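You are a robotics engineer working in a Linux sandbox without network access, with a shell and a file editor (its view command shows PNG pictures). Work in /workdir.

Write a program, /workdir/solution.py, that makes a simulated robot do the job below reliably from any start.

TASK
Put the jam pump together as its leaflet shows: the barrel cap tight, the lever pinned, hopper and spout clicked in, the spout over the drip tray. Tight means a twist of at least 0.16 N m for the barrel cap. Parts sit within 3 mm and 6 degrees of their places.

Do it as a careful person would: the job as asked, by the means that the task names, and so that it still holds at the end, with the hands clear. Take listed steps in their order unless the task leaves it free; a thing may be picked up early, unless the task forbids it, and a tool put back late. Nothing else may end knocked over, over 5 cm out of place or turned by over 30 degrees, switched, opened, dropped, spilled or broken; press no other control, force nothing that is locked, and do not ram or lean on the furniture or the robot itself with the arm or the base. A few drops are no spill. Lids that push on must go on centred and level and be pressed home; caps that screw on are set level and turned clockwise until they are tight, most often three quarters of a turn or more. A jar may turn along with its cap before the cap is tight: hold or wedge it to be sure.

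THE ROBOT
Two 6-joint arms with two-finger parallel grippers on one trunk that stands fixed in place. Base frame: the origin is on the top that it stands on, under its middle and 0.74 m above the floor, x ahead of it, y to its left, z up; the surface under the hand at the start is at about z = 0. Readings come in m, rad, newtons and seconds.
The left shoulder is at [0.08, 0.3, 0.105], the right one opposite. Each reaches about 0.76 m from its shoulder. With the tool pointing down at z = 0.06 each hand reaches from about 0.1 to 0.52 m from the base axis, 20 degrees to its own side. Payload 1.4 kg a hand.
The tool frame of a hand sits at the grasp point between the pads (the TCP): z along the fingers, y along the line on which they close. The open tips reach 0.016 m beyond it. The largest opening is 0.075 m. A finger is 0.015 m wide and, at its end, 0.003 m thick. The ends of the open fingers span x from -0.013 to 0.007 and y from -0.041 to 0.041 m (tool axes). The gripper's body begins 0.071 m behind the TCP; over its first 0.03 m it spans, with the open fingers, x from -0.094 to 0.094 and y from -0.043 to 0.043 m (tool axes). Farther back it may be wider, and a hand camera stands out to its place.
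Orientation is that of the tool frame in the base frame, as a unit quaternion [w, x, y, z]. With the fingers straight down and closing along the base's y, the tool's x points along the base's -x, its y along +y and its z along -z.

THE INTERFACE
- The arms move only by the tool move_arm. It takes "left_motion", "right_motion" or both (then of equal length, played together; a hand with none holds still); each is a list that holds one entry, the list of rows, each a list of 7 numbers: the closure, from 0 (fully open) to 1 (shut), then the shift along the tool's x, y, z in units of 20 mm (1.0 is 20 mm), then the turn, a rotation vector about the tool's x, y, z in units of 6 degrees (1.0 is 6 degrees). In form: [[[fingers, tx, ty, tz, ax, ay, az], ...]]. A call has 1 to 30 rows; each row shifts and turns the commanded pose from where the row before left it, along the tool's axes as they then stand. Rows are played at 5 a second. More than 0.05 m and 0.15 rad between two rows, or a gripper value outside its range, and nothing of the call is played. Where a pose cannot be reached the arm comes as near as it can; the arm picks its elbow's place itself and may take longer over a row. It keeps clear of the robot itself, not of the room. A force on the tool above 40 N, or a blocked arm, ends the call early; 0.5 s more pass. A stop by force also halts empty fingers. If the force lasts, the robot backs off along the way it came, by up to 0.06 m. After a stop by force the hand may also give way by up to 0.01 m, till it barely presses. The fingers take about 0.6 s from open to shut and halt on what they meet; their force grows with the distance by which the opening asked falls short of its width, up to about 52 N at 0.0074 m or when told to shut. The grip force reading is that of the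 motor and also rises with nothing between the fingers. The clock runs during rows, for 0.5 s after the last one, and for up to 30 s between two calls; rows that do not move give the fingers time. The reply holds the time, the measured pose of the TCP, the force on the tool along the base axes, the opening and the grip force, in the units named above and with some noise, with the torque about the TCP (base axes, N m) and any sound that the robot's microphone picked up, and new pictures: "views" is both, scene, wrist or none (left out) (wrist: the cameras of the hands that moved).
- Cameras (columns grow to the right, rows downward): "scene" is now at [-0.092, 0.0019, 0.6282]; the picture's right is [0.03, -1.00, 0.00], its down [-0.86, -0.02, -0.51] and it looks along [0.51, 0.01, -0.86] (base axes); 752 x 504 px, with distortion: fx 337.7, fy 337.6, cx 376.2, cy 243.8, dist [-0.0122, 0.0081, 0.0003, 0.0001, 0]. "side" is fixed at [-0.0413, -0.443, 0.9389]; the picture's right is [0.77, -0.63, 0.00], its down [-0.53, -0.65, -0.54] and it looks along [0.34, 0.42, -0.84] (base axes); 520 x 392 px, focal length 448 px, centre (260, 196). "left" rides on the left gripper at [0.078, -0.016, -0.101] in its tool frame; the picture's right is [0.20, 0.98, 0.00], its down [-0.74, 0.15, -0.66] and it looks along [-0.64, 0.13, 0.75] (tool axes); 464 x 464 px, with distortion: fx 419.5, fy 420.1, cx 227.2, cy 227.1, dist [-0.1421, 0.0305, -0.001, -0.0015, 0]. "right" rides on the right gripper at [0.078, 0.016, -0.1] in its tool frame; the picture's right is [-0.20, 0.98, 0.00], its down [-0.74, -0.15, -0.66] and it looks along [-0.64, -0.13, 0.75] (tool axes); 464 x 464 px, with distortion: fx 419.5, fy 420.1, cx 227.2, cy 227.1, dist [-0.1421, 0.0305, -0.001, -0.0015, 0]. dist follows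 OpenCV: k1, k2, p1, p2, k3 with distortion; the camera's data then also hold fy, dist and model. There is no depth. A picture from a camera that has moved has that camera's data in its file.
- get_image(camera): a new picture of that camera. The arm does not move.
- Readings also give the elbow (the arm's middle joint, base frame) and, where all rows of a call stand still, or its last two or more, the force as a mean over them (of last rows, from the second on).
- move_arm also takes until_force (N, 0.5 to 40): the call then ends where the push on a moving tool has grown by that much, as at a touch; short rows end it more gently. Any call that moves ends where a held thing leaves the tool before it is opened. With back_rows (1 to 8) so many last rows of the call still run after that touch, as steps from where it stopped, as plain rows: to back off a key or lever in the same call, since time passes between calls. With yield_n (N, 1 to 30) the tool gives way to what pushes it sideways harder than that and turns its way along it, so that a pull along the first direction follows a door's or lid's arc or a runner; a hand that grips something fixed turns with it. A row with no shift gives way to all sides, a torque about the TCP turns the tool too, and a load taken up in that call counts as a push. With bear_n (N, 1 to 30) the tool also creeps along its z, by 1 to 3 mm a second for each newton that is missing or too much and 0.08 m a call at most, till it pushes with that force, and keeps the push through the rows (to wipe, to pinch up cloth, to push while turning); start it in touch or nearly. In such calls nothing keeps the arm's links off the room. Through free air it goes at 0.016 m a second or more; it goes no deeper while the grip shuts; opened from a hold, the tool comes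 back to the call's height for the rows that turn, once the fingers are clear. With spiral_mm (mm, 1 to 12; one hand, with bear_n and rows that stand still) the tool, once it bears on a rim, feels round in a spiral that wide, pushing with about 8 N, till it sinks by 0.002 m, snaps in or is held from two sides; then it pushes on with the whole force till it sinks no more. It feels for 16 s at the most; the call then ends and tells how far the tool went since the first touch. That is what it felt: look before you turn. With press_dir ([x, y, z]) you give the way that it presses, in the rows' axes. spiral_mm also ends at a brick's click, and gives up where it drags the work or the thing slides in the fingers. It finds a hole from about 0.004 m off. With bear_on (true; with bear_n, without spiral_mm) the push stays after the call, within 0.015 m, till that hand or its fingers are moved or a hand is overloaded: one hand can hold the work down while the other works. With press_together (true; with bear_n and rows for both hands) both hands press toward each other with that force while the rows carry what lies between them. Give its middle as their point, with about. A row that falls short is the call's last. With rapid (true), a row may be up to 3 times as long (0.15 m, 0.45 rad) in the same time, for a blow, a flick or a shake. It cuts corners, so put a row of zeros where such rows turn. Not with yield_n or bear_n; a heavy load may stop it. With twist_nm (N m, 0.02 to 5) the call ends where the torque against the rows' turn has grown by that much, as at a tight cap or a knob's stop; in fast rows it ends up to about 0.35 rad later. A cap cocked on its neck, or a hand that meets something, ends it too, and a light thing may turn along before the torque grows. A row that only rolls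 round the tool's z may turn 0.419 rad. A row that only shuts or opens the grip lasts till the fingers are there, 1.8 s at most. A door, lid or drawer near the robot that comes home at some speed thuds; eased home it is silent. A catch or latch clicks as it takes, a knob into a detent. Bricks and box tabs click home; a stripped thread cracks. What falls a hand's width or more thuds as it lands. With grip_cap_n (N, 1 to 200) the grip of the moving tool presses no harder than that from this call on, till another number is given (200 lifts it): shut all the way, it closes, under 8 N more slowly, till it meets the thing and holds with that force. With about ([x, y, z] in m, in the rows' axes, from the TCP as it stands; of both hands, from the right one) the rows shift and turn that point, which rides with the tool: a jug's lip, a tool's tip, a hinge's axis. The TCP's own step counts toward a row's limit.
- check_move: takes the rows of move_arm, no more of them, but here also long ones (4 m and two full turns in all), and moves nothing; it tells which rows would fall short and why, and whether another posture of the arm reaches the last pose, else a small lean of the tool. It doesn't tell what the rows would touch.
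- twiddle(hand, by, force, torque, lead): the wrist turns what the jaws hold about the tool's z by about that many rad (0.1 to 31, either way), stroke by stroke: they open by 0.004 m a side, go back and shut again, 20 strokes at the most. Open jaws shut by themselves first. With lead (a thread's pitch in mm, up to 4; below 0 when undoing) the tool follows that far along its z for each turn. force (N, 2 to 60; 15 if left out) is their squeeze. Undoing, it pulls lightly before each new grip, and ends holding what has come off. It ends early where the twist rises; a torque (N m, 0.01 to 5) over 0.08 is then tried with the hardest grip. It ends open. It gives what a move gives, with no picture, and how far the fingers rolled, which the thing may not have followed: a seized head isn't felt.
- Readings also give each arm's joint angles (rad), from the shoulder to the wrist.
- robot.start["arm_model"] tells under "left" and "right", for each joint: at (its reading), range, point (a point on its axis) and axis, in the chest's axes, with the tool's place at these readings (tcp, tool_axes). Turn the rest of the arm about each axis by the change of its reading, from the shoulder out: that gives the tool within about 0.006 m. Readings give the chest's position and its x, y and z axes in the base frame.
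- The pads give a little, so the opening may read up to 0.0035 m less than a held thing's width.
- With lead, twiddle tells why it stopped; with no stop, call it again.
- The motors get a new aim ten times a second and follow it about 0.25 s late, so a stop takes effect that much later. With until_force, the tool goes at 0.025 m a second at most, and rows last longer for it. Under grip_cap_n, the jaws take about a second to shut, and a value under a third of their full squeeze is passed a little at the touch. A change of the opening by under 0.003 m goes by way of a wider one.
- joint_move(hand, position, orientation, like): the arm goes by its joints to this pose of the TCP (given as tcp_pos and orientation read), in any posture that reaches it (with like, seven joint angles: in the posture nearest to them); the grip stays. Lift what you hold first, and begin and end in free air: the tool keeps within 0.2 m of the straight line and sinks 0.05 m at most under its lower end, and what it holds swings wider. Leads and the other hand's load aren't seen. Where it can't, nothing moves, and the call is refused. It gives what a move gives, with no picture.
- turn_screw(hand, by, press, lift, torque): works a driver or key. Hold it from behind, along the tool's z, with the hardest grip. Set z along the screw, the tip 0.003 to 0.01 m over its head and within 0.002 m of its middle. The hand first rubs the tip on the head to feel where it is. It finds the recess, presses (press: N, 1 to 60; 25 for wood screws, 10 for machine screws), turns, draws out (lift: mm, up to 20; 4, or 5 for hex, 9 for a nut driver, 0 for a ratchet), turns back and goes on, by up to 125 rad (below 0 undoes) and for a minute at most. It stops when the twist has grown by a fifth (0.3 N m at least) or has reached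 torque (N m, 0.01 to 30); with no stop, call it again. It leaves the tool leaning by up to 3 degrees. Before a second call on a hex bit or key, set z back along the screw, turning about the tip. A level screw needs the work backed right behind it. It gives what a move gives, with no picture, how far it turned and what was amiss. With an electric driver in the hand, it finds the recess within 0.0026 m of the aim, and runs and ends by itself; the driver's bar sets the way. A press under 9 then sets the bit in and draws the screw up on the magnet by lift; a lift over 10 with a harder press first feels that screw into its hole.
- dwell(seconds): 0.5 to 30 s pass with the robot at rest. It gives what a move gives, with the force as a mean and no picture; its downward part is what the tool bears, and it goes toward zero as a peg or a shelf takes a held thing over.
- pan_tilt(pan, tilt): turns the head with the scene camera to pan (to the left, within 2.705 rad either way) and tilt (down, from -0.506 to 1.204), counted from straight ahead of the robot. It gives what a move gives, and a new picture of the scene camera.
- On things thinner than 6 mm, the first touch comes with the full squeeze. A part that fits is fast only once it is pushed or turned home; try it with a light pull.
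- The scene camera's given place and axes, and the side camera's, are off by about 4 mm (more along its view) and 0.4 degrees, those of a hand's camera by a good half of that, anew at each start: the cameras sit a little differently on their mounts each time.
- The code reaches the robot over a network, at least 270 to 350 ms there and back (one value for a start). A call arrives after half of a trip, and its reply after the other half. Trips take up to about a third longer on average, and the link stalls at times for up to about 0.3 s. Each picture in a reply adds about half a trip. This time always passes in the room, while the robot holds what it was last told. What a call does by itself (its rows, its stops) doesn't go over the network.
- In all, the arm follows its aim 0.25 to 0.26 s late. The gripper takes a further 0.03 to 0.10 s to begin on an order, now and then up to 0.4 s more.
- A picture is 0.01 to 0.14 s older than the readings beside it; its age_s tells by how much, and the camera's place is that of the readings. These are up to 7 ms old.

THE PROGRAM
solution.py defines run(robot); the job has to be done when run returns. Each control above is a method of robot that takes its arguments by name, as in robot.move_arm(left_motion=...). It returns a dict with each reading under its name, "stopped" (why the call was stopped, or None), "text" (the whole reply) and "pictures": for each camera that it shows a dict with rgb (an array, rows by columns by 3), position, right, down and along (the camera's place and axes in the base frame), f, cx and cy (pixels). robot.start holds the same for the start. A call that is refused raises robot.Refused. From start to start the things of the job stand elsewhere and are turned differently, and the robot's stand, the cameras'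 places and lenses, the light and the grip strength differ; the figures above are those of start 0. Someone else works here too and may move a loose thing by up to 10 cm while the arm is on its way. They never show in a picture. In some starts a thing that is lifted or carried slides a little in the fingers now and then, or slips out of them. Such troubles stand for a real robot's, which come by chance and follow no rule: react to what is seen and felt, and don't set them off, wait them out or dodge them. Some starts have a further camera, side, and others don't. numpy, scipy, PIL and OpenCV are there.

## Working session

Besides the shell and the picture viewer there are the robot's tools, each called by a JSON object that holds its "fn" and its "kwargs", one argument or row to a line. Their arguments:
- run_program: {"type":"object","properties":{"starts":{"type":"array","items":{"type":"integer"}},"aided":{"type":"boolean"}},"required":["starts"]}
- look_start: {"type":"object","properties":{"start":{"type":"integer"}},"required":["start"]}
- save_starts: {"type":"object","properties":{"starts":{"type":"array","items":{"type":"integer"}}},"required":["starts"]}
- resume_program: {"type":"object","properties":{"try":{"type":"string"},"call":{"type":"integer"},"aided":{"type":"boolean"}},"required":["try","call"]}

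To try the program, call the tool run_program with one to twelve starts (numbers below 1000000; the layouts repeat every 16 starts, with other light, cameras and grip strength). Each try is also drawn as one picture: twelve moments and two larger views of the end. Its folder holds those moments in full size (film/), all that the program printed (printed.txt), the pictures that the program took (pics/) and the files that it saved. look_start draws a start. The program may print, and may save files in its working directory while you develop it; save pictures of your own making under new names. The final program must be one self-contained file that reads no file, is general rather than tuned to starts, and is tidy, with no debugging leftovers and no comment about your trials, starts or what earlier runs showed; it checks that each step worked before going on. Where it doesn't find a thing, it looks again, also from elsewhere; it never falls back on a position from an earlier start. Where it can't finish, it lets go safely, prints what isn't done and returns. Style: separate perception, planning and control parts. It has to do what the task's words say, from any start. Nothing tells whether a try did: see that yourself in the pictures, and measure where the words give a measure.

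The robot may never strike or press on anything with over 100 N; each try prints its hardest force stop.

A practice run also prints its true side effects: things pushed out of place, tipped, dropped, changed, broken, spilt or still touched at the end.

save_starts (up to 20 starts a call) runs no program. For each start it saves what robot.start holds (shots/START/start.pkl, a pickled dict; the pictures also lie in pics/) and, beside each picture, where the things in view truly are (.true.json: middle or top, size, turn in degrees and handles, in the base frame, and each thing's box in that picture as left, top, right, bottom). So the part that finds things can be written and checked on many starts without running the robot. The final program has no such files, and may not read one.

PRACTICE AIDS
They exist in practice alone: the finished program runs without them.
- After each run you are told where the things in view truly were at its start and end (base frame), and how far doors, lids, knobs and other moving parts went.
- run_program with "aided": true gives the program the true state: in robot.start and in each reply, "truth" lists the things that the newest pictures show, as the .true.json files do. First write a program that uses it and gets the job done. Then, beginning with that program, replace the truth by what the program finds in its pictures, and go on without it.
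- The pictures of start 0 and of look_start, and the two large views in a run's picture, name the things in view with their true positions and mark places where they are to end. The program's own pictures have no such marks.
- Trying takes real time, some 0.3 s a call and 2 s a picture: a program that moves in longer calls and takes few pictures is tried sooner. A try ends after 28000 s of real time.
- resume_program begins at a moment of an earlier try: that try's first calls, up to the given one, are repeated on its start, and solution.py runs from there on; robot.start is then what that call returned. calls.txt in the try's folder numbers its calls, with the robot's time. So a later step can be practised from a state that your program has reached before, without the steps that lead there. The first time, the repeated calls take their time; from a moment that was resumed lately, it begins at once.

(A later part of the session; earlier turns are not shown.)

```bash
cd /workdir && cat src/44_planner.py src/50_arms.py
```

```text
# ======================================================================================
# Planning, part 3: choosing hands, grasps, resting places and views
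# ======================================================================================

def lines(tools, direction, distances):
    """Poses (tools, distances, 4, 4) that lie so far along a direction from each tool pose."""
    out = np.repeat(tools[:, None], len(distances), 1)
    out[..., :3, 3] += np.outer(distances, direction)
    return out


def leaned(tools, lean, opening):
    """The tool poses tipped sideways about the fingertips, and raised so that the lower tip is as high as before."""
    out = tools.copy()
    for tool, result in zip(tools, out) if lean else ():
        tips = pose(apply(tool, 0.011 * EZ))
        result[:] = tips @ turn(unit(np.cross(tool[:3, 1], EZ)), lean) @ inv(tips) @ tool
        result[2, 3] += max(0.0, opening / 2 * abs(math.sin(lean)) - MM)
    return out


def together(first, second):
    """The rating of two moves that both have to work."""
    worse = np.minimum(first, second)
    return worse + 0.08 * np.where(worse > 0, np.maximum(first, second), 0)


@dataclasses.dataclass
class Move:
    """One hand takes a part and carries it to the pump, or to a resting place on the table."""
    name: str
    rating: float = -9.0
    hand: str = None
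    turn: np.ndarray = None     # the turn of the part's frame in which the grasp is given
    grasp: np.ndarray = None
    opening: float = 0.0
    lean: float = 0.0
    rest: np.ndarray = None

    def tool(self, lying):
        return leaned((lying @ self.turn @ self.grasp)[None], self.lean, self.opening)[0]


class GraspRater:
    """Rates ways of taking and placing a part with one hand; a rating above 0 is feasible, above 1 easy."""

    LEAST = np.array([0.0005, 0.006, 0.014])
    AMPLE = np.array([0.008, 0.026, 0.035])

    def __init__(self, room, step):
        self.room, self.step = room, step

    def rate(self, line, opening):
        q = self.room.model.joints(line)
        rating = np.full(len(line), -9.0)
        margin = (joint_margin(q).min(1) - 0.06) / 0.3
        able = margin > 0
        if able.any():
            gaps = self.room.clearances(q[able].reshape(-1, 6), opening, skip=(self.step.name,), low=True)
            gaps = gaps.reshape(able.sum(), -1, 3).min(1)
            shares = np.minimum(np.c_[(gaps - self.LEAST) / (self.AMPLE - self.LEAST), margin[able]], 1)
            ease = shares.mean(1) - 0.15 * np.abs(q[able, 0, 4:]).sum(1) - 0.5 * np.abs(line[able, 0, 2, 2] + 0.92)
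            rating[able] = shares.min(1) * (1 + 0.5 * np.maximum(ease, 0))
        return rating

    def _best(self, frame, turns, grasp, purpose, rate):
        """For each of the part's grasps, or for the given one, its best rating over the part's turns, and that turn."""
        tools, worths = map(np.array, zip(*(self.step.grasps if grasp is None else [(grasp, (1, 1))])))
        ratings = rate((frame @ turns[None] @ tools[:, None]).reshape(-1, 4, 4)).reshape(len(tools), -1)
        return np.minimum(ratings.max(1), ratings.max(1) * worths[:, purpose]), turns[ratings.argmax(1)]

    def picks(self, lying, opening, lean=0.0, grasp=None):
        return self._best(lying, self.step.turns, grasp, 0, lambda tools: self.rate(
            lines(leaned(tools, lean, opening), EZ, (0, 0.015, 0.03, STANDOFF)), opening))

    def places(self, base, grasp=None):
        step = self.step
        back = step.hollow + np.array([0, 0.3, 0.6, 1.0]) * (step.entry + 0.03)
        return self._best(base @ step.goal, step.goal_turns, grasp, 1, lambda tools: self.rate(
            lines(tools, -base[:3, :3] @ step.way, back), step.loose))


class Planner:
    """Decides on the next move toward a step, from what is believed about the room."""

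    def __init__(self, belief):
        self.belief, self.clutter, self.random = belief, [], np.random.default_rng(0)

    def room(self, hand, without=(), other_parked=False):
        room = Room(self.belief, hand, self.clutter, PARKED if other_parked else None)
        for name in without:
            room.bodies.pop(name, None)
        return room

    def _raters(self, step, without=()):
        return {hand: GraspRater(self.room(hand, without, True), step) for hand in HANDS}

    def _takes(self, step, without=()):
        """Rows of each grasp's rating and turn, with hand, opening and lean; awkward ones only where needed."""
        lying, raters, out = self.belief.where(step.name), self._raters(step, without), []
        wide, narrow = min(step.width + step.spare, FULL_OPENING), step.width + 0.014
        for opening, lean, worth in ((wide, 0, 1.0), (narrow, 0, 0.8), (narrow, 9, 0.7), (narrow, -9, 0.7)):
            if not out or max(row[0].max() for row in out) < worth:
                for hand in HANDS:
                    ratings, turns = raters[hand].picks(lying, opening, lean * DEG)
                    out.append((np.minimum(ratings, worth * ratings), turns, hand, opening, lean * DEG))
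        return sorted(out, key=lambda row: -row[0].max())

    @staticmethod
    def _choose(step, takes, onward, rest=None):
        """The best of the takes, given for each hand how well each grasp serves afterwards."""
        best = Move(step.name)
        for ratings, turns, hand, opening, lean in takes:
            ratings = together(ratings, onward[hand])
            k = ratings.argmax()
            if ratings[k] > best.rating:
                best = Move(step.name, ratings[k], hand, turns[k], step.grasps[k][0], opening, lean, rest)
        return best

    def resting_places(self, step, hand, away_from=None):
        """Free spots on the table, the roomiest and handiest first; the top-heavy spout rests in its socket."""
        if step.name == "spout":
            yield from (self.belief.where("base") @ rest for rest in SPOUT_RESTS)
            return
        room = self.room(hand, (step.name, "other arm"))
        spots = np.array([(x, y, 0.012) for x in np.arange(0.13, 0.48, 0.02) for y in np.arange(-0.56, 0.57, 0.02)])
        low, high = SHAPES[step.name].bounds
        free = room.distance(spots) - min(0.04, (high - low)[:2].min() / 2)
        reach = np.array([np.linalg.norm(spots - arm_root(h), axis=1) for h in (hand, OTHER[hand])])
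        score = np.minimum(free, 0.06) - 0.3 * np.abs(reach[0] - 0.32) - 0.1 * np.abs(reach[1] - 0.32)
        if away_from is not None:
            score -= np.linalg.norm(spots - away_from, axis=1) < 0.2
        middle = pose(-(low + high) / 2 * (1, 1, 0))
        for _ in range(8):
            x, y, _ = spot = spots[score.argmax()]
            score[np.linalg.norm(spots - spot, axis=1) < 0.06] = -9
            for yaw in np.arange(1 if len(step.turns) > 2 else 12 // len(step.turns)) * math.pi / 6:
                frame = flat_pose(x, y, yaw) @ middle
                if room.distance(apply(frame, SHAPES[step.name].cloud)).min() > 0.022:
                    yield frame

    def _by_way_of_rest(self, step, takes, away_from=None):
        """The best move to a resting place from which the part can go to the pump, if need be by a second one."""
        raters, best, rests = self._raters(step, (step.name,)), Move(step.name), []
        places = np.array([raters[hand].places(self.belief.where("base"))[0] for hand in HANDS])
        wide = min(step.width + step.spare, FULL_OPENING)

        def option(rest, there, onward):
            move = self._choose(step, takes, dict(zip(HANDS, there)), rest)
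            move.rating = float(together(move.rating, onward))
            return max(best, move, key=lambda choice: choice.rating)

        for rest in self.resting_places(step, takes[0][2], away_from):
            there = np.array([raters[hand].picks(rest, wide)[0] for hand in HANDS])
            rests.append((rest, there, together(there, places).max()))
            best = option(*rests[-1])
            if best.rating > min(takes[0][0].max(), 1.2) + 0.1:
                break
        for rest, there, _ in rests if best.rating < 0.15 else ():
            best = option(rest, there, 0.5 * max(min(together(there, then).max(), onward) for _, then, onward in rests))
        return best

    def next_move(self, step):
        """The part goes straight to the pump if it can, else by way of a rest, or what blocks it is moved."""
        takes, raters = self._takes(step), self._raters(step, (step.name,))
        best = self._choose(step, takes, {h: raters[h].places(self.belief.where("base"))[0] for h in HANDS})
        if best.rating < 0.45:
            resting = self._by_way_of_rest(step, takes)
            best = resting if resting.rating > best.rating + 0.25 or best.rating <= 0 else best
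        reach, here = takes[0][0].max(), self.belief.where(step.name)[:3, 3]
        if reach < 0.25:
            for other in self.belief.things():
                if other in STEP and other not in (step.name, "spout") and self.belief.parents[other] is None \
                        and np.linalg.norm(self.belief.where(other)[:3, 3] - here) < 0.2 \
                        and self._takes(step, (other,))[0][0].max() > max(reach, 0) + 0.25:
                    aside = self._by_way_of_rest(STEP[other], self._takes(STEP[other]), here)
                    if aside.rating > 0.2:
                        return aside
        return best

    def views(self, hand, target, nearest, farthest, clearance=0.04, opening=FULL_OPENING, lowest=0.3):
        """Free postures in which the hand's camera looks at a point from such a distance."""
        room, cameras = self.room(hand), []
        heading = math.atan2(*(target - arm_root(hand))[1::-1])
        for distance, elevation, side, roll, nod in self.random.uniform(
                (nearest, lowest, -1.8, -1.2, 0.0), (farthest, 1.5, 1.8, 1.2, 0.25), (1500, 5)):
            axes = rot(EZ * (heading + side)) @ rot(EY * (elevation + math.pi / 2))
            cameras.append(pose(target - distance * axes[:, 2], axes @ rot(EZ * (math.pi / 2 + roll)) @ rot(-EX * nod)))
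        q = room.model.joints(np.array(cameras) @ inv(self.belief.local(hand + " camera")))
        q = q[joint_margin(q) > 0.12]
        return q[(room.clearances(q, opening) > (clearance, clearance, 0.022)).all(1)] if len(q) else q


# ======================================================================================
# Control, part 1: moving the soft arms
# ======================================================================================

ROW_SHIFT, ROW_TURN, MOST_ROWS = 0.02, 6 * DEG, 30
PLAY = np.array([0.17, 0.25, 0.35, 0.2, 0.2, 0.18]) * DEG


class Trouble(Exception):
    """A move did not go as planned; the step is begun again from a fresh look."""


def joints_of(reply, hand):
    """The joint readings, made finer by the reading of the tool's pose."""
    q = np.delete(reply[hand + "_joint angles"], 2) - np.array([0, 0, 0, 0, math.pi / 2, 0])
    frames = link_frames(hand, q)
    axes = Rotation.from_quat(np.roll(reply[hand + "_orientation"], -1)).as_matrix()
    miss = np.r_[reply[hand + "_tcp_pos"] - frames[6, :3, 3], rotvec(axes @ frames[6, :3, :3].T)]
    jacobian = arm_jacobian(hand, frames, frames[6, :3, 3])
    weighted = jacobian.T * np.repeat([15.0, 1.4], 3) ** 2
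    return q + np.linalg.solve(weighted @ jacobian + np.eye(6), weighted @ miss)


def eased(count):
    """Shares of a way that start and end gently."""
    share = np.arange(1, count + 1) / count
    return share - 0.7 * np.sin(2 * math.pi * share) / (2 * math.pi)


class Lag:
    """Learns by how much each joint stays behind its aim: a sag, and a play that depends on the direction."""

    def __init__(self):
        self.mean = np.c_[np.zeros(6), PLAY]
        self.covariance = np.array([np.diag([0.1 * DEG, 0.3 * play]) ** 2 for play in PLAY])

    def lead(self, direction):
        return self.mean[:, 0] + self.mean[:, 1] * direction

    def unload(self):
        self.mean[:, 0], self.covariance[:, 0, 1], self.covariance[:, 1, 0] = 0, 0, 0
        self.covariance[:, 0, 0] = (0.08 * DEG) ** 2

    def unsettle(self, amount):
        self.covariance[:, 0, 0] += amount ** 2

    def learn(self, direction, behind):
        for joint in np.flatnonzero(direction):
            row = np.array([1.0, direction[joint]])
            cross = self.covariance[joint] @ row
            gain = cross / (row @ cross + (0.06 * DEG) ** 2)
            self.mean[joint] += gain * np.clip(behind[joint] - row @ self.mean[joint], -DEG, DEG)
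            self.covariance[joint] -= np.outer(gain, cross)
        self.mean[:, 1] = np.clip(self.mean[:, 1], 0.2 * PLAY, 2.5 * PLAY)
        self.covariance += np.diag([0.03 * DEG, 0.01 * DEG]) ** 2


class Arm:
    """One arm: keeps track of the commanded pose and turns joint aims into rows."""

    def __init__(self, link, hand):
        self.link, self.belief, self.hand = link, link.belief, hand
        self.aim, self.closure, self.lag = self.q.copy(), 0.0, Lag()

    @property
    def q(self):
        return self.belief.joints[self.hand]

    @property
    def model(self):
        return self.belief.arm(self.hand)

    @property
    def tool(self):
        return self.belief.where(self.hand)

    @property
    def width(self):
        return self.link.reply[self.hand + "_width"]

    @property
    def twist(self):
        """The torque with which the hand turns something clockwise, seen from above."""
        return self.link.reply[self.hand + "_ft_torque"][2]

    def _steps(self, aims):
        poses = forward(self.hand, np.array([self.aim, *aims]))
        return np.array([log6(inv(a) @ b) for a, b in zip(poses, poses[1:])])

    def play(self, aims, **options):
        """Plays one row for each aim; returns why it stopped early, or None."""
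        for first in range(0, len(aims), MOST_ROWS):
            part = aims[first:first + MOST_ROWS]
            steps = self._steps(part) / np.repeat([ROW_SHIFT, ROW_TURN], 3)
            rows = [[self.closure, *map(float, step)] for step in steps]
            reply = self.link.call("move_arm", **{self.hand + "_motion": [rows]}, **options)
            self.aim = part[-1].copy()
            if reply["stopped"] or "out of reach" in reply["text"]:
                self.aim = self.q.copy()
                return reply["stopped"] or "out of reach"
        return None

    def move(self, aims):
        """Plays the aims, with further rows where they lie too far apart."""
        steps, fine = self._steps(aims), []
        for a, b, step in zip([self.aim, *aims], aims, steps):
            count = 1 + int(max(np.linalg.norm(step[:3]) / 0.045, np.linalg.norm(step[3:]) / 0.135))
            fine += list(np.linspace(a, b, count + 1)[1:])
        stop = self.play(fine)
        if stop:
            raise Trouble(f"the {self.hand} arm was stopped: {stop}")

    def follow(self, waypoints):
        for goal in waypoints:
            steps = self._steps(np.linspace(self.aim, goal, 11)[1:])
            size = np.maximum(np.linalg.norm(steps[:, :3], axis=1) / 0.026, np.linalg.norm(steps[:, 3:], axis=1) / 0.08)
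            start, end = self.aim, goal + self.lag.lead(0)
            self.move([start + share * (end - start) for share in eased(int(size.sum()) + 2)])
        self.lag.unsettle(0.08 * DEG)

    def _leads(self, goals):
        """Aims that take the joints through these readings in spite of their play, and each joint's last direction."""
        reached, lead, direction, aims = self.q, self.aim - self.q, np.zeros(6), []
        lead = np.clip(lead, self.lag.lead(-1), self.lag.lead(1))
        for goal in goals:
            moves = np.abs(goal - reached) > 0.045 * DEG
            direction = np.where(moves, np.sign(goal - reached), direction)
            reached, lead = np.where(moves, goal, reached), np.where(moves, self.lag.lead(direction), lead)
            aims.append(reached + lead)
        return aims, direction

    def _joints(self, tools, load=0.0):
        q = self.model.joints(np.array(tools), load)
        if joint_margin(q).min() < 0.01:
            raise Trouble(f"the {self.hand} arm does not reach")
        return q

    def glide(self, tool, step=0.008):
        """Moves the tool along a straight line to a true pose, in free air."""
        distance, angle = gap(self.tool, tool)
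        shares = eased(1 + int(max(distance / step, angle / 0.04)))
        aims, direction = self._leads(self._joints([blend(self.tool, tool, share) for share in shares]))
        before = self.q
        self.move(aims + aims[-1:])
        self.lag.learn(direction * (np.abs(self.q - before) < 6 * DEG), self.aim - self.q)

    def miss(self, tool, point, way):
        """How far a point of the tool frame is from where the pose puts it; along way that counts for little."""
        off = apply(self.tool, point) - apply(tool, point)
        return np.linalg.norm(off - 0.7 * (off @ way) * way)

    def settle(self, tool, point=np.zeros(3), way=np.zeros(3), tolerance=0.5 * MM):
        for tries in range(5):
            if self.miss(tool, point, way) < tolerance * (1 + 0.2 * tries) and gap(self.tool, tool)[1] < 0.01:
                return
            self.glide(tool)

    def _load(self, q, point, force, torque=np.zeros(3)):
        """The joint torques that make the tool push at a point of its frame, and twist."""
        frames = self.model.frames(q)
        return arm_jacobian(self.hand, frames, apply(frames[6], point)).T @ np.r_[force, torque]

    def sweep(self, tools, point, force, **options):
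        """Takes the tool through true poses, one a row, pushing all the while; returns why it stopped, or None."""
        goals = self._joints(tools)
        loads = np.array([self._load(q, point, force) for q in goals])
        aims, _ = self._leads(self._joints(tools, -loads))
        return self.play(list(aims + loads / STIFFNESS), **options)

    def bear(self, tool, point, force, torque=np.zeros(3)):
        """Aims at a pose while pushing with a force at a point of the tool frame; returns the pose that it gets to."""
        load = self._load(self.q, point, force, torque)
        goal = self._joints([tool], -load)[0]
        direction = np.sign(goal - self.q) * (np.abs(goal - self.q) > 0.045 * DEG)
        aim = goal + self.lag.lead(direction) + load / STIFFNESS
        count = 1 + int(np.abs(aim - self.aim).max() / 0.03)
        self.move(list(np.linspace(self.aim, aim, count + 1)[1:]))
        return self.model.tool(self.q, -load)

    def relax(self):
        """Takes the strain out of the arm where it stands."""
        for _ in range(3):
            rest = self.q + self.lag.lead(0)
            if (np.abs(self.aim - rest) < 1.3 * PLAY).all():
                return
            self.move(list(np.linspace(self.aim, rest, 2 + int(np.abs(self.aim - rest).max() / 0.03))[1:]))

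    def open(self, width):
        self.closure = float(np.clip(1 - width / FULL_OPENING, 0, 1))
        self.play([self.aim] * 2)
        self.lag.unload()

    def shut(self, force):
        self.closure = 1.0
        self.play([self.aim] * 4, grip_cap_n=float(force))
        self.lag.unsettle(0.3 * DEG)
        return self.width

    def look(self):
        """A picture from the hand's camera, taken at rest, with the fingers masked."""
        self.play([self.aim], views="wrist")
        picture = Picture(self.link.reply["pictures"][self.hand], self.hand + " camera")
        picture.blocked = gripper_mask(picture, self.belief.local(picture.camera), self.width)
        return picture


class Link:
    """Passes calls on to the robot and hands the readings to the belief."""

    def __init__(self, robot, belief):
        self.robot, self.belief, self.clicks = robot, belief, 0
        self._take(robot.start)
        self.arms = {hand: Arm(self, hand) for hand in HANDS}

    def _take(self, reply):
        self.reply = reply
        self.clicks += "click" in reply["text"]
        for hand in HANDS:
            self.belief.read(hand, joints_of(reply, hand))

    def call(self, control, **arguments):
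        self._take(getattr(self.robot, control)(**arguments))
        return self.reply
```

```bash
cd /workdir && cat src/60_job.py dev/hooks.py dev/main1.py
```

```text
# ======================================================================================
# Control, part 2: taking, carrying and fitting parts
# ======================================================================================

FEELING_FORCE = 2.5
SEARCH = [(0.0, 0.0)] * 2 + [(radius * math.sin(2 * math.pi * k / count), radius * math.cos(2 * math.pi * k / count))
                             for radius, order in ((0.002, (0, 3, 1, 4, 2, 5)), (0.0038, range(8)))
                             for count in [len(order)] for k in order]
THREAD_PITCH, RUNNING_GRIP, TIGHTENING_GRIP, TIGHTENING_TWIST = 0.0023, 12.0, 35.0, 0.45


def slide_spread(sits, slide, angle):
    """Covariance of a held part that may have slid and pivoted between the pads, from mm and degrees."""
    in_tool = adjoint(inv(sits))
    return in_tool @ spread(np.array([slide, 0.1 * slide + 0.1, slide]), np.array([0.4, 1, 0.3]) * angle) @ in_tool.T


class Hands:
    """The moves that the job is made of, each guided and checked by the hand's camera."""

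    def __init__(self, link, planner):
        self.link, self.arms, self.belief, self.planner = link, link.arms, link.belief, planner
        self.tracker = Tracker(self.belief)

    def held(self, hand):
        return next((name for name in self.belief.things() if self.belief.parents[name] == hand), None)

    def rater(self, hand, step):
        return GraspRater(self.planner.room(hand, other_parked=True), step)

    def route(self, hand, goal):
        arm, name = self.arms[hand], self.held(hand)
        load = apply(self.belief.local(name), SHAPES[name].cloud) if name else None
        return PathFinder(self.planner.room(hand), arm.q, goal, arm.width, load).find()

    def travel(self, hand, goal):
        waypoints = self.route(hand, goal)
        if waypoints is None:
            raise Trouble(f"the {hand} arm finds no free way")
        self.arms[hand].follow(waypoints)

    def park(self, hand):
        if np.abs(self.arms[hand].q - PARKED).max() > 0.05:
            self.travel(hand, PARKED)

    def reach(self, hand, tool):
        self.park(OTHER[hand])
        goal = self.arms[hand].model.joints(tool)
        if joint_margin(goal[None])[0] < 0.02:
            raise Trouble(f"the {hand} arm does not reach")
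        self.travel(hand, goal)

    def calibrate(self, hand, count=6):
        """Looks at the pump's base from the postures that tell most about the arm's errors."""
        arm, camera = self.arms[hand], hand + " camera"
        self.park(OTHER[hand])
        middle = apply(self.belief.where("base"), (0.02, 0, 0.06))
        views = self.planner.views(hand, middle, 0.2, 0.33, clearance=0.045)
        views = list(views if len(views) > 20 else self.planner.views(hand, middle, 0.3, 0.55, clearance=0.045))[:80]
        scale = np.linalg.inv(spread(0.6, 0.2))
        for _ in range(min(count, len(views))):
            gains = [np.linalg.slogdet(np.eye(6) + scale @ self.belief.expect(camera, "base", {hand: q})[1])[1]
                     - 0.3 * np.abs(q - arm.q).max() for q in views]
            waypoints = self.route(hand, views.pop(int(np.argmax(gains))))
            if waypoints:
                arm.follow(waypoints)
                picture = arm.look()
                self.tracker.follow(picture, "base", least_points=80)
                self.tracker.follow_all(picture, ("base",))

    def take(self, move):
        """Grasps a part, lifts it and finds how it sits in the fingers."""
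        arm, step, belief = self.arms[move.hand], STEP[move.name], self.belief
        arm.open(move.opening)
        self.reach(move.hand, shifted(move.tool(belief.where(move.name)), STANDOFF * EZ))
        belief.loosen(move.name, lying_spread(move.name, 3 if belief.parents[move.name] is None else 0.3, 3))
        for height in (0.02, 0.0):
            picture = arm.look()
            if not self.tracker.follow(picture, move.name) and height:
                belief.forget(move.name)
                raise Trouble(f"the {move.name} is not where it was")
            self.tracker.follow_all(picture, (move.name,))
            arm.settle(shifted(move.tool(belief.where(move.name)), height * EZ), tolerance=0.8 * MM + 0.06 * height)
        offset = log6(inv(arm.tool) @ belief.where(move.name) @ move.turn @ move.grasp)
        width = arm.shut(step.squeeze)
        if not step.width - 0.0045 < width < step.width + 0.003:
            arm.open(move.opening)
            arm.glide(shifted(arm.tool, STANDOFF * EZ))
            raise Trouble(f"the fingers missed the {move.name}")
        sits = exp6(offset * (1, 0, 1, 0, 1, 0)) @ inv(move.grasp)
        belief.put(move.name, move.hand, sits, slide_spread(sits, 1.0, 2.0) + spread(0.3, 1.0))
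        arm.glide(shifted(arm.tool, STANDOFF * EZ))
        self.look_at_load(move.hand)

    def look_at_load(self, hand):
        """Takes a picture and finds the held part in it, allowing for a slide in the fingers."""
        name, picture = self.held(hand), self.arms[hand].look()
        self.belief.loosen(name, slide_spread(self.belief.local(name), 0.2, 0.4))
        self.tracker.follow_held(picture, name, slide_spread(self.belief.local(name), 3, 8))
        return picture

    def push(self, hand, goal, point, way, inside, most):
        """Feeds a point of the tool toward where goal puts it, till it is stuck; gently till it is inside."""
        arm, force, clicks = self.arms[hand], 0.0, self.link.clicks
        short = (apply(goal, point) - apply(arm.tool, point)) @ way
        for _ in range(60):
            stride = 0.008 if 0.012 < short < inside else 0.003
            reached = arm.bear(shifted(goal, (stride - short) * way), point, force * way)
            before, short = short, (apply(goal, point) - apply(reached, point)) @ way
            limit = most if short < inside else FEELING_FORCE
            if self.link.clicks > clicks or short < -0.008 or (before - short < 0.25 * stride and force >= limit):
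                break
            if before - short < 0.25 * stride:
                force = min(limit, max(force + FEELING_FORCE, 1.4 * force))
        arm.relax()

    def let_go(self, hand, parent, away):
        """Opens the fingers and draws the hand back; the part now hangs on parent."""
        arm, name = self.arms[hand], self.held(hand)
        stays = inv(self.belief.where(parent)) @ self.belief.where(name)
        arm.open(STEP[name].loose)
        self.belief.put(name, parent, stays, spread(1.5, 2))
        arm.glide(shifted(arm.tool, away))

    def lay_down(self, hand, rest):
        """Sets the held part on the table."""
        arm, name, belief = self.arms[hand], self.held(hand), self.belief
        rest = rest @ self.rater(hand, STEP[name]).picks(rest, STEP[name].loose, grasp=inv(belief.local(name)))[1][0]
        self.reach(hand, shifted(rest @ inv(belief.local(name)), STANDOFF * EZ))
        self.look_at_load(hand)
        goal = rest @ inv(belief.local(name))
        arm.settle(shifted(goal, 0.006 * EZ), tolerance=1.5 * MM)
        self.push(hand, goal, np.zeros(3), -EZ, 0.0, FEELING_FORCE)
        self.let_go(hand, None, STANDOFF * EZ)
        belief.put(name, None, flat_pose(*belief.where(name)[:2, 3], yaw_of(belief.where(name))), lying_spread(name, 3, 4))
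        self.tracker.follow(arm.look(), name)

    def insert(self, hand, step):
        """Brings the held part to its place on the pump and feeds it in, feeling round for the opening if need be.

        Returns how far it stays short of its goal.
        """
        arm, belief = self.arms[hand], self.belief
        place = step.goal @ self.rater(hand, step).places(belief.where("base"), inv(belief.local(step.name)))[1][0]
        across = np.array([EX, np.cross(step.way, EX)])

        def aim(offset=(0, 0)):
            base, sits = belief.where("base"), belief.local(step.name)
            return base @ shifted(place, offset @ across) @ inv(sits), apply(sits, step.tip), base[:3, :3] @ step.way

        goal, _, way = aim()
        self.reach(hand, shifted(goal, -(step.entry + 0.03) * way))
        clear = step.entry
        for tries, offset in enumerate(SEARCH):
            for _ in range(3 if tries < 2 else 1):
                picture = self.look_at_load(hand)
                self.tracker.follow(picture, "base")
                self.tracker.follow_all(picture, ("base", step.name))
                goal, point, way = aim(offset)
                miss = arm.miss(shifted(goal, -clear * way), point, way)
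                arm.settle(shifted(goal, -clear * way), point, way)
                if miss < 0.8 * MM:
                    break
            if not step.push:
                arm.glide(goal)
                return 0.0
            self.push(hand, goal, point, way, step.inside, step.push)
            self.look_at_load(hand)
            goal, point, way = aim()
            short = (apply(goal, point) - apply(arm.tool, point)) @ way
            if short < step.inside:
                return short
            clear = min(step.entry, short + 0.005)
            arm.glide(shifted(arm.tool, (short - clear) * way))
        raise Trouble(f"the {step.name} does not go in")

    def seat_lever(self, hand, step):
        """Lowers the lever into the fork a little short of its place, and slides it back against the stop."""
        arm, back = self.arms[hand], self.belief.where("base")[:3, 0]
        short = self.insert(hand, dataclasses.replace(step, goal=shifted(step.goal, -LEVER_SHORT * EX)))
        self.push(hand, shifted(arm.tool, LEVER_SHORT * back), self.belief.local(step.name)[:3, 3], back, 0.0, FEELING_FORCE)
        return short

    def screw_on(self, hand, step):
        """Turns the cap clockwise, stroke by stroke, till it is tight."""
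        arm, belief, rater = self.arms[hand], self.belief, self.rater(hand, step)
        sits, base = belief.local(step.name), belief.where("base")
        point, height = sits[:3, 3], (inv(base) @ arm.tool @ sits)[2, 3]

        def arc(stride):
            """Tool poses round the cap's axis, from where the hand is to as far as it gets."""
            cap = base @ flat_pose(*step.goal[:2, 3], yaw_of(inv(base) @ arm.tool @ sits), height)
            tools = np.array([cap @ turn(EZ, k * stride) @ inv(sits) for k in range(int(2.6 / abs(stride)))])
            return tools[:1 + np.argmin(np.r_[rater.rate(tools[1:, None], 0.064) > 0.2, False])]

        def regrip(force):
            arm.relax()
            arm.open(0.064)
            arm.sweep(arc(7 * DEG), point, np.zeros(3))
            arm.settle(arc(DEG)[0], tolerance=MM)
            if abs(arm.shut(force) - step.width) > 0.004:
                raise Trouble("the fingers lost the cap")

        def is_tight():
            """Twists harder and harder; the cap is tight if it bears that without turning on."""
            regrip(TIGHTENING_GRIP)
            for _ in range(14):
                before = arm.tool
                arm.bear(arc(DEG)[0], point, -2 * EZ, -TIGHTENING_TWIST * EZ)
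                if gap(before, arm.tool)[1] < 0.3 * DEG and arm.twist > 0.7 * TIGHTENING_TWIST:
                    return True
            return False

        arm.lag.unload()
        for _ in range(14):
            tools = arc(-4 * DEG)
            for first in range(0, len(tools), 8):
                stop = arm.sweep(tools[first:first + 8], point, -3 * EZ, twist_nm=0.35)
                height -= THREAD_PITCH * len(tools[first:first + 8]) * 4 / 360
                if stop or arm.twist > 0.22:
                    if is_tight():
                        return arm.relax()
                    break
            regrip(RUNNING_GRIP)
        raise Trouble("the cap does not get tight")

    def fit(self, hand, step):
        clicks = self.link.clicks
        short = self.seat_lever(hand, step) if step.name == "lever" else self.insert(hand, step)
        if short > 0.003 or (step.clicks and self.link.clicks == clicks):
            raise Trouble(f"the {step.name} does not go home")
        if step.name == "cap":
            self.screw_on(hand, step)
        self.let_go(hand, "base", -(step.entry + 0.02) * self.belief.where("base")[:3, :3] @ step.way)
        picture = self.arms[hand].look()
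        self.tracker.follow(picture, "base")
        self.tracker.follow(picture, step.name)

    def put_aside(self, hand, rest):
        name = self.held(hand)
        if name == "spout":
            self.insert(hand, dataclasses.replace(STEP[name], goal=inv(self.belief.where("base")) @ rest, push=FEELING_FORCE))
            self.let_go(hand, "base", STANDOFF * EZ)
        else:
            self.lay_down(hand, rest)



# ---------------------------------------------------------------- dev only
import pickle, os, time, traceback, copy
np.set_printoptions(linewidth=200,suppress=True,precision=1)
NAME={'jam pump base':'base','drip tray':'tray','valve ball':'ball','valve cage':'cage','pump piston':'piston','barrel cap':'cap','pump lever':'lever','hinge pin':'pin','filling spout':'spout','jam hopper':'hopper','hopper lid':'lid'}
def truepose(t):
    n=t['name']; yaw=t['yaw']*DEG; off=0
    if n in('jam pump base','drip tray'): yaw+=np.pi/2
    if n=='pump lever': yaw+=np.pi/2; off=(.0715,0,0)
    if n=='hinge pin': yaw+=np.pi/2; off=(0,-.0055,0)
    if n=='filling spout': yaw+=np.pi/2; off=(.0255,0,0)
    if n=='leaflet': yaw+=np.pi/2; off=(-.0965,0,0)
    return flat_pose(*t['centre'][:2],yaw)@pose(off)
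class Rec:
    def __init__(s,robot,n=0): s.robot=robot; s.start=robot.start; s.Refused=robot.Refused; s.n=n; s.f=open('rec.pkl','wb'); pickle.dump((0,'start',{},robot.start),s.f); s.truth={}; s.note(robot.start)
    def note(s,r):
        for t in r.get('truth') or []: s.truth[NAME.get(t['name'],t['name'])]=t
    def __getattr__(s,k):
        def f(**a):
            r=getattr(s.robot,k)(**a); s.n+=1; pickle.dump((s.n,k,a,r),s.f); s.f.flush(); s.note(r); DEV['r']=r
            extra=[l for l in r['text'].split('\n') if not l.startswith(('t:','left','right','chest','head','pictures'))]
            if extra or r.get('stopped'): log('   TEXT',' | '.join(extra)[:160])
            return r
        return f
DEV={'log':None,'rec':None,'depth':0}
def log(*a):
    if DEV['log'] is None: DEV['log']=open('log.txt','w')
    print('%4d'%(DEV['rec'].n if DEV['rec'] else 0),*a,file=DEV['log'],flush=True)
def desc(tool,base=np.eye(4)):
    R=base[:3,:3].T@tool[:3,:3]; y=R[:,1]; az=math.atan2(-y[0],y[1]); z=rot(-EZ*az)@R[:,2]
    return '%d/%d%s'%(round(az/DEG),round(math.atan2(z[0],-z[2])/DEG),'' if abs(y[2])<.02 else '/%d'%round(math.asin(y[2])/DEG))
def p6(F): v=log6(F); return '%s %s'%(v[:3]*1000,v[3:]/DEG)
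def wrapm(cls,name):
    def deco(g):
        orig=getattr(cls,name); setattr(cls,name,lambda s,*a,**k: g(orig,s,*a,**k))
    return deco
def centre(b,name):
    lo,hi=SHAPES[name].bounds; return apply(b.where(name),(lo+hi)/2)
def relerr(b,name):
    "belief minus truth of the part's middle, less the same for the base, in base axes"
    T=DEV['rec'].truth if DEV['rec'] else {}
    if name not in T or 'base' not in T or 'base' not in b.parents: return ''
    e=centre(b,name)-T[name]['centre']; return 'vs truth %s'%(b.where('base')[:3,:3].T@(e-(name!='base')*(centre(b,'base')-T['base']['centre'])*(1,1,0))*1000)
@wrapm(Tracker,'_accept')
def _(o,s,p,name,f,*a):
    b=s.belief; e,c=b.expect(p.camera,name); r=o(s,p,name,f,*a)
    pickle.dump((DEV['rec'].n if DEV['rec'] else 0,p.camera,name,e,f and f.placed,bool(r)),DEV.setdefault('fitfile',None) or DEV.update(fitfile=open('fits.pkl','wb')) or DEV['fitfile']); DEV['fitfile'].flush()
    log('     fit',p.camera[0],name,'OK ' if r else 'BAD',f and 'sup %.2f n %d sur %.1f d %s'%(f.support,f.count,f.surprise,p6(inv(e)@f.placed)),relerr(b,name))
    return r
@wrapm(Arm,'settle')
def _(o,s,tool,point=np.zeros(3),*a,**k):
    n=DEV['rec'].n; o(s,tool,point,*a,**k); log('    settle %d calls'%(DEV['rec'].n-n),(apply(s.tool,point)-apply(tool,point))*1000,'%.2f deg'%(gap(s.tool,tool)[1]/DEG),'sag',(s.lag.mean[:,0]/DEG*10).round(),'play',(s.lag.mean[:,1]/DEG*10).round())
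@wrapm(Arm,'bear')
def _(o,s,tool,point,force,*a):
    r=o(s,tool,point,force,*a); B=s.belief.where('base'); log('    bear F%.1f'%np.linalg.norm(force),'at',apply(inv(B)@r,point)*1000,'off',B[:3,:3].T@(apply(r,point)-apply(tool,point))*1000,'rot',B[:3,:3].T@r[:3,:3]@rotvec(inv(tool)@r)/DEG,'Fread',B[:3,:3].T@DEV['r'][s.hand+'_contact_force'],'w %.1f'%(s.width*1000),'Tz %.2f'%DEV['r'][s.hand+'_ft_torque'][2]); return r
@wrapm(Arm,'shut')
def _(o,s,f):
    r=o(s,f); log('    shut w %.1f F %.1f'%(r*1000,DEV['r'][s.hand+'_grasp_force'])); return r
@wrapm(Hands,'route')
def _(o,s,h,g):
    t=time.time(); r=o(s,h,g); log('    route',h,r and len(r),'%.1fs'%(time.time()-t)); return r
@wrapm(Planner,'next_move')
def _(o,s,st):
    m=o(s,st); log('  MOVE',m.name,'%.2f'%m.rating,m.hand,m.hand and (desc(m.tool(s.belief.where(m.name))),m.grasp[:3,3]*1000),m.rest is not None and (m.rest[:2,3]*1000,round(yaw_of(m.rest)/DEG))); return m
@wrapm(Hands,'push')
def _(o,s,h,*a):
    n=s.held(h); log('   push',n,desc(s.arms[h].tool,s.belief.where('base')),'in hand',p6(s.belief.local(n)),relerr(s.belief,n)); o(s,h,*a)
@wrapm(Hands,'insert')
def _(o,s,h,st):
    r=o(s,h,st); log('   inserted',st.name,'short %.1f'%(r*1000),DEV['rec'].truth.get(st.name,{}).get('foot_top_z')); return r
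@wrapm(Arm,'sweep')
def _(o,s,tools,*a,**k):
    y=s.tool; r=o(s,tools,*a,**k); log('    sweep %d rows %.0f deg'%(len(tools),gap(y,s.tool)[1]/DEG),'F',DEV['r'][s.hand+'_contact_force'],'Tz',s.twist,'z %.1f'%(s.tool[2,3]*1000)); return r
def checkpoint(H,tag):
    L=H.link; robot=L.robot; L.robot=None
    pickle.dump((DEV['rec'].n,{k:v for k,v in vars(H.belief).items()},{h:(a.aim,a.closure,vars(a.lag)) for h,a in L.arms.items()}),open('ck_%s.pkl'%tag,'wb')); L.robot=robot; log('CHECKPOINT',tag)
def run(robot):
    cfg=eval(open('/workdir/dev/cfg.txt').read()); ck=cfg.get('ck') and pickle.load(open('/workdir/runs/%s/ck_%s.pkl'%cfg['ck'],'rb'))
    rec=DEV['rec']=Rec(robot,ck[0] if ck else 0); b=Belief(); L=Link(rec,b); P=Planner(b); H=Hands(L,P); DEV['r']=robot.start
    try:
        if ck:
            vars(b).update(ck[1])
            for h,(aim,cl,lag) in ck[2].items(): L.arms[h].aim,L.arms[h].closure=aim,cl; vars(L.arms[h].lag).update(lag)
        else:
            for h in HANDS: H.tracker.follow_fingers(Picture(robot.start['pictures'][h],h+' camera'),h)
            rng=np.random.default_rng(0)
            for n,t in rec.truth.items():
                if n in SHAPES: b.put(n,None,truepose(t)@flat_pose(*rng.normal(size=2)*.002,0),on_table(4,1.5 if n in('base','leaflet') else 4 if len(STEP[n].turns)<3 else .01))
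            if 'leaflet' not in b.parents: b.put('leaflet',None,pose(b.where('base')[:3,3]+[.14,.03,0]),on_table(20,2))
            for h in HANDS: H.park(h)
            for h in HANDS: H.calibrate(h)
            checkpoint(H,'cal')
    except Exception: log(traceback.format_exc()); return
    for st in STEPS:
        if st.name not in cfg['steps']: continue
        log('STEP',st.name)
        try:
            for k in range(4):
                m=P.next_move(st); H.take(m)
                if m.rest is None: break
                H.put_aside(m.hand,m.rest)
            checkpoint(H,'held_'+st.name)
            H.fit(m.hand,st); log('   now',p6(inv(st.goal)@b.local(st.name)),rec.truth.get(st.name))
            if st.name=='ball': b.forget('ball')
            checkpoint(H,st.name)
        except Exception:
            log(traceback.format_exc()[-400:])
            try:
                for h in HANDS:
                    if H.held(h): L.arms[h].relax(); H.let_go(h,'base',0.05*EZ)
            except Exception: log(traceback.format_exc()[-400:]); return
```

```bash
cd /workdir && for d in runs/014_* runs/015_start16 runs/015_start17 runs/015_start23; do echo $d; ls -l --time-style=full-iso $d | awk '{print $7,$9,$5}' | head -20; done; cat dev/data.py dev/t_find.py dev/t_find2.py dev/t_plan.py dev/rec.py dev/pics.py
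```

```text
runs/014_start0
  
00:00:00.000000000 calls.txt 10259
11:38:48.913789202 ck_ball.pkl 171400
11:40:55.162539517 ck_cage.pkl 171401
11:35:35.524174145 ck_cal.pkl 171402
11:38:18.904912283 ck_held_ball.pkl 171404
11:39:25.231102199 ck_held_cage.pkl 171401
11:43:25.212080797 ck_held_cap.pkl 171403
11:56:56.436234048 ck_held_hopper.pkl 171407
11:59:39.443901156 ck_held_lid.pkl 171408
11:53:50.844591207 ck_held_pin.pkl 171405
11:41:37.493921306 ck_held_piston.pkl 171402
11:56:08.893973909 ck_held_spout.pkl 171406
11:36:07.728734020 ck_held_tray.pkl 171403
12:00:53.130937558 ck_lid.pkl 171408
11:55:30.280794293 ck_pin.pkl 171405
11:42:52.285157407 ck_piston.pkl 171402
11:37:32.241154699 ck_tray.pkl 171403
12:01:46.404103599 film 4096
00:00:00.000000000 film.png 1360709
runs/014_start1
  
00:00:00.000000000 calls.txt 10364
11:38:33.628632657 ck_ball.pkl 171400
11:40:28.848260380 ck_cage.pkl 171401
11:35:27.948254648 ck_cal.pkl 171402
11:37:58.734869550 ck_held_ball.pkl 171404
11:39:10.161878505 ck_held_cage.pkl 171401
11:42:56.119878458 ck_held_cap.pkl 171403
11:56:58.759808647 ck_held_hopper.pkl 171407
11:59:16.852546487 ck_held_lid.pkl 171408
11:52:27.701621355 ck_held_pin.pkl 171405
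11:41:06.425396623 ck_held_piston.pkl 171402
11:54:54.584597571 ck_held_spout.pkl 171406
11:35:59.726323534 ck_held_tray.pkl 171403
12:00:33.409727164 ck_lid.pkl 171408
11:54:15.922177427 ck_pin.pkl 171405
11:42:24.045963772 ck_piston.pkl 171402
11:37:10.980650805 ck_tray.pkl 171403
12:01:23.012104649 film 4096
00:00:00.000000000 film.png 1430509
runs/014_start10
  
00:00:00.000000000 calls.txt 11729
11:38:44.024187397 ck_ball.pkl 171400
11:35:31.342197819 ck_cal.pkl 171402
11:51:07.263693725 ck_cap.pkl 171400
11:37:48.237880160 ck_held_ball.pkl 171404
11:42:59.032126541 ck_held_cap.pkl 171399
12:00:12.185912754 ck_held_hopper.pkl 171404
11:53:47.116682059 ck_held_lever.pkl 171401
12:01:20.603219611 ck_held_lid.pkl 171405
11:56:14.955927422 ck_held_pin.pkl 171402
11:40:58.209624413 ck_held_piston.pkl 171398
11:58:04.161297861 ck_held_spout.pkl 171403
11:36:13.508389429 ck_held_tray.pkl 171403
11:55:38.728672888 ck_lever.pkl 171401
12:02:37.010580712 ck_lid.pkl 171405
11:57:23.809614790 ck_pin.pkl 171402
11:42:33.476929167 ck_piston.pkl 171398
11:37:05.636255670 ck_tray.pkl 171403
12:03:24.636099187 film 4096
runs/014_start12
  
00:00:00.000000000 calls.txt 10280
11:39:10.342014797 ck_ball.pkl 171400
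11:41:05.635701630 ck_cage.pkl 171401
11:35:26.302838796 ck_cal.pkl 171402
11:51:32.499271218 ck_cap.pkl 171404
11:38:08.795791733 ck_held_ball.pkl 171404
11:39:45.434539936 ck_held_cage.pkl 171401
11:43:32.402637503 ck_held_cap.pkl 171403
11:57:00.042111449 ck_held_hopper.pkl 171404
11:52:11.531485843 ck_held_lever.pkl 171405
11:59:41.211011409 ck_held_lid.pkl 171405
11:54:31.562816760 ck_held_pin.pkl 171406
11:41:44.889440889 ck_held_piston.pkl 171402
11:36:09.433479499 ck_held_tray.pkl 171403
11:53:54.173756543 ck_lever.pkl 171405
12:00:45.061302964 ck_lid.pkl 171405
11:56:08.620790011 ck_pin.pkl 171406
11:43:01.435267831 ck_piston.pkl 171402
11:37:30.940985194 ck_tray.pkl 171403
runs/015_start16
  
00:00:00.000000000 calls.txt 88
12:12:56.512073505 film 4096
00:00:00.000000000 film.png 1007687
12:12:35.116074466 log.txt 55
12:12:48.060022785 pics 4096
12:12:31.272074639 printed.txt 0
12:12:48.076073884 rec.pkl 6479866
12:12:30.516687829 solution.py 98879
runs/015_start17
  
00:00:00.000000000 calls.txt 88
12:12:55.200073564 film 4096
00:00:00.000000000 film.png 991389
12:12:34.500074494 log.txt 55
12:12:48.047188695 pics 4096
12:12:31.021694907 printed.txt 0
12:12:48.068073884 rec.pkl 6479904
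12:12:30.289400671 solution.py 98879
runs/015_start23
  
00:00:00.000000000 calls.txt 88
12:12:26.324074861 film 4096
00:00:00.000000000 film.png 1002641
12:12:05.884075779 log.txt 55
12:12:18.384301468 pics 4096
12:12:01.972075954 printed.txt 0
12:12:18.400075217 rec.pkl 6479941
12:12:01.451898011 solution.py 98879
"test pictures with truth: head() -> (tag, Picture, camera pose, {name: pose}, reply)"
import sys,glob; sys.path.insert(0,'/workdir')
from dev.rec import *
from tools import *
import lib
from lib import *
exec(open('/workdir/dev/hooks.py').read().split('class Rec')[0])
def head():
    for d in sorted(glob.glob('/workdir/runs/01[56]_*')):
        R=read(d.split('/')[-1]); T={}
        for n,k,a,r in R:
            for t in r.get('truth') or []:
                if NAME.get(t['name'],t['name']) in SHAPES: T[NAME.get(t['name'],t['name'])]=truepose(t)
        yield d[-2:],[r for n,k,a,r in R[-3:]],T,R[0][3]
def fits(run):
    F=[]; f=open(f'/workdir/runs/{run}/fits.pkl','rb')
    try:
        while True: F.append(pickle.load(f))
    except Exception: return F
import sys,time; sys.path.insert(0,'/workdir')
from dev.data import *
def arms(p,cam,r):
    return sum(arm_mask(p,cam,arm_spheres(h,link_frames(h,joints_of(r,h)),r[h+'_width'])) for h in HANDS)>0
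def err(n,F,T):
    lo,hi=SHAPES[n].bounds; d=np.linalg.norm(apply(F,(lo+hi)/2)-apply(T,(lo+hi)/2))*1000
    a=0 if n in ROUND_AXIS else abs(wrap((yaw_of(F)-yaw_of(T))*(2 if n=='tray' else 1)))/DEG/(2 if n=='tray' else 1)
    return d,a
if __name__=='__main__':
  for tag,rs,T,st in head():
    if len(sys.argv)>1 and tag not in sys.argv[1:]: continue
    r=rs[0]; p=Picture(r['pictures']['scene']); t=time.time()
    S=Search(p,p.frame,((-.2,-.8),(.75,.8)),[(STAND,pose())],arms(p,p.frame,r))
    c=S.sightings('base'); out='%s base %.2f %.0f/%.0f (%.1fs)|'%(tag,c[0].score,*err('base',c[0].frame,T['base']),time.time()-t)
    B=c[0].frame[:2,3]
    S=Search(p,p.frame,(B-(.42,.55),B+(.33,.75)),[(STAND,pose()),(SHAPES['base'],c[0].frame),(SHAPES['leaflet'],T['leaflet']),(SURROUNDINGS,T['leaflet'])],arms(p,p.frame,r))
    for st in STEPS:
        n=st.name; c=S.sightings(n); e=[err(n,x.frame,T[n]) for x in c]
        good=[x.score for x,d in zip(c,e) if d[0]<20 and d[1]<20]; bad=[x.score for x,d in zip(c,e) if not(d[0]<20 and d[1]<20)]
        out+=' %s %s/%s'%(n[:3],'%3d'%(good[0]*100) if good else '  -','%3d'%(bad[0]*100) if bad else '  -')
    print(out,'%.1fs'%(time.time()-t),flush=True)
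import sys,time; sys.path.insert(0,'/workdir')
from dev.t_find import *
G={n:[] for n in STEP}; Bd={n:[] for n in STEP}
for run in ('014_start0','014_start1','014_start10','014_start12'):
    R={n:r for n,k,a,r in read(run)}; T={}
    for k in range(0,40):
        for t in R[k].get('truth') or []:
            if NAME.get(t['name'],t['name']) in SHAPES: T.setdefault(NAME.get(t['name'],t['name']),truepose(t))
    for n,cam,name,e,f,ok in fits(run):
        if name=='base' and ok and n<38 and n%2==0:
            h=cam.split()[0]; r=R[n]; p=Picture(r['pictures'][h],cam); p.blocked=gripper_mask(p,CAMERA_MOUNT[h],r[h+'_width'])
            C=T['base']@inv(f); B=T['base'][:2,3]; t=time.time(); out=''
            for m in STEP:
                known=[(STAND,pose())]+[(SHAPES[k],v) for k,v in T.items() if k!=m]+[(SURROUNDINGS,T['leaflet'])]
                S=Search(p,C,(B-(.42,.55),B+(.33,.75)),known,False)
                c=S.sightings(m); er=[err(m,x.frame,T[m]) for x in c]
                good=[x.score for x,d in zip(c,er) if d[0]<20 and d[1]<20]; bad=[x.score for x,d in zip(c,er) if d[0]>40]
                lo,hi=SHAPES[m].bounds; L=apply(inv(C)@T[m],(lo+hi)/2); vis=L[2]>0 and S.picture.shows(p.project(L),20)
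                if vis or good: G[m].append(int(good[0]*100) if good else 0)
                if bad: Bd[m].append(int(bad[0]*100))
            print(run[4:],n,'%.0fs'%(time.time()-t),end='; ',flush=True)
print()
for m in STEP: print(m,sorted(G[m]),'false',sorted(Bd[m])[-4:])
import sys,time; sys.path.insert(0,'/workdir')
from dev.t_ekf import *
def world(s):
    T=truth(s); b=Belief()
    for n,t in T.items():
        if n in NAME: b.put(NAME[n],None,truepose(t),on_table(1,1))
    t=T.get('leaflet',dict(centre=b.where('base')[:2,3]+[.25,0.03],yaw=-90)); b.put('leaflet',None,flat_pose(*t['centre'][:2],(t['yaw']+90)*DEG)@pose((-.0965,0,0)),on_table(1,1))
    for h in HANDS: b.read(h,PARKED.copy())
    return b
def desc(tool,base=np.eye(4)):
    R=base[:3,:3].T@tool[:3,:3]; y=R[:,1]; az=math.atan2(-y[0],y[1]); z=rot(-EZ*az)@R[:,2]
    return '%4d/%3d%s'%(round(az/DEG),round(math.atan2(z[0],-z[2])/DEG),'' if abs(y[2])<.02 else '/%d'%round(math.asin(y[2])/DEG))
if __name__=='__main__':
  for s in map(int,sys.argv[1:] or range(16)):
    b=world(s); base=b.where('base'); P=Planner(b); t=time.time()
    for st in STEPS:
        for k in range(4):
            m=P.next_move(st)
            if m.rating<float(os.environ.get('TH',.6)) or m.rest is not None: print(s,'%-7s %.2f'%(m.name,m.rating),m.hand,m.hand and (desc(m.tool(b.where(m.name))),(m.grasp[:3,3]*1000).round()),'open %d'%(m.opening*1000),m.rest is not None and (m.rest[:2,3]*1000,round(yaw_of(m.rest)/DEG)))
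            if m.rest is None: break
            b.put(m.name,None,m.rest,on_table(1,1))
        b.put(st.name,'base',st.goal,spread(1,1))
    print(s,'%.1fs'%(time.time()-t),[len(P.views(h,apply(base,(0,0,.06)),0.2,.33)) for h in HANDS])
import sys; sys.path.insert(0,'/workdir')
from dev.models import *
def read(run):
    f=open('/workdir/runs/%s/rec.pkl'%run,'rb'); out=[]
    while True:
        try: out.append(pickle.load(f))
        except EOFError: return out
def aims(R,h):
    cmd=forward(h,qof(R[0][3],h)); out=[]
    for n,k,a,r in R[1:]:
        if k=='move_arm' and h+'_motion' in a:
            rows=a[h+'_motion'][0]
            for x in rows: cmd=cmd@exp6(np.r_[np.array(x[1:4])*.02,np.array(x[4:])*6*DEG])
            out.append((n,len(rows),inverse(h,cmd),qof(r,h),r['t'],r))
            if r['stopped']: cmd=forward(h,qof(r,h))
    return out
if __name__=='__main__':
    R=read(sys.argv[1]); A=aims(R,sys.argv[2]); lo,hi=map(int,sys.argv[3:5])
    for p,c in zip(A,A[1:]):
        if lo<=c[0]<=hi: print('%3d r%2d dt%4.1f'%(c[0],c[1],c[4]-p[4]),' | '.join('%5.2f %5.2f %5.2f'%(np.clip((c[2][j]-p[2][j])/DEG,-9.9,9.9),np.clip((c[3][j]-p[3][j])/DEG,-9.9,9.9),(c[2][j]-c[3][j])/DEG) for j in range(6)))
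"usage: pics.py run call[:name,name] ... -> tmp/a.png ; overlays the fitted shapes"
import sys; sys.path.insert(0,'/workdir')
from dev.rec import *
from tools import *
import lib
run=sys.argv[1]; R={n:r for n,k,a,r in read(run)}
F=[]
try:
    f=open(f'/workdir/runs/{run}/fits.pkl','rb')
    while True: F.append(pickle.load(f))
except Exception: pass
ims=[]; K=float(os.environ.get('K',1))
for a in sys.argv[2:]:
    n,_,names=a.partition(':'); n=int(n); r=R[n]
    for cam,d in r['pictures'].items():
        p=lib.Picture(d); items=[(lib.SHAPES[f[2]],f[4],(),(0,255,0) if f[5] else (255,0,0)) for f in F if f[0]==n and f[2] in names.split(',') and f[4] is not None]
        ims.append(label(draw(p,items,k=K,flip=cam in lib.HANDS),n))
save('a',grid(ims,int(os.environ.get('N',3))))
```

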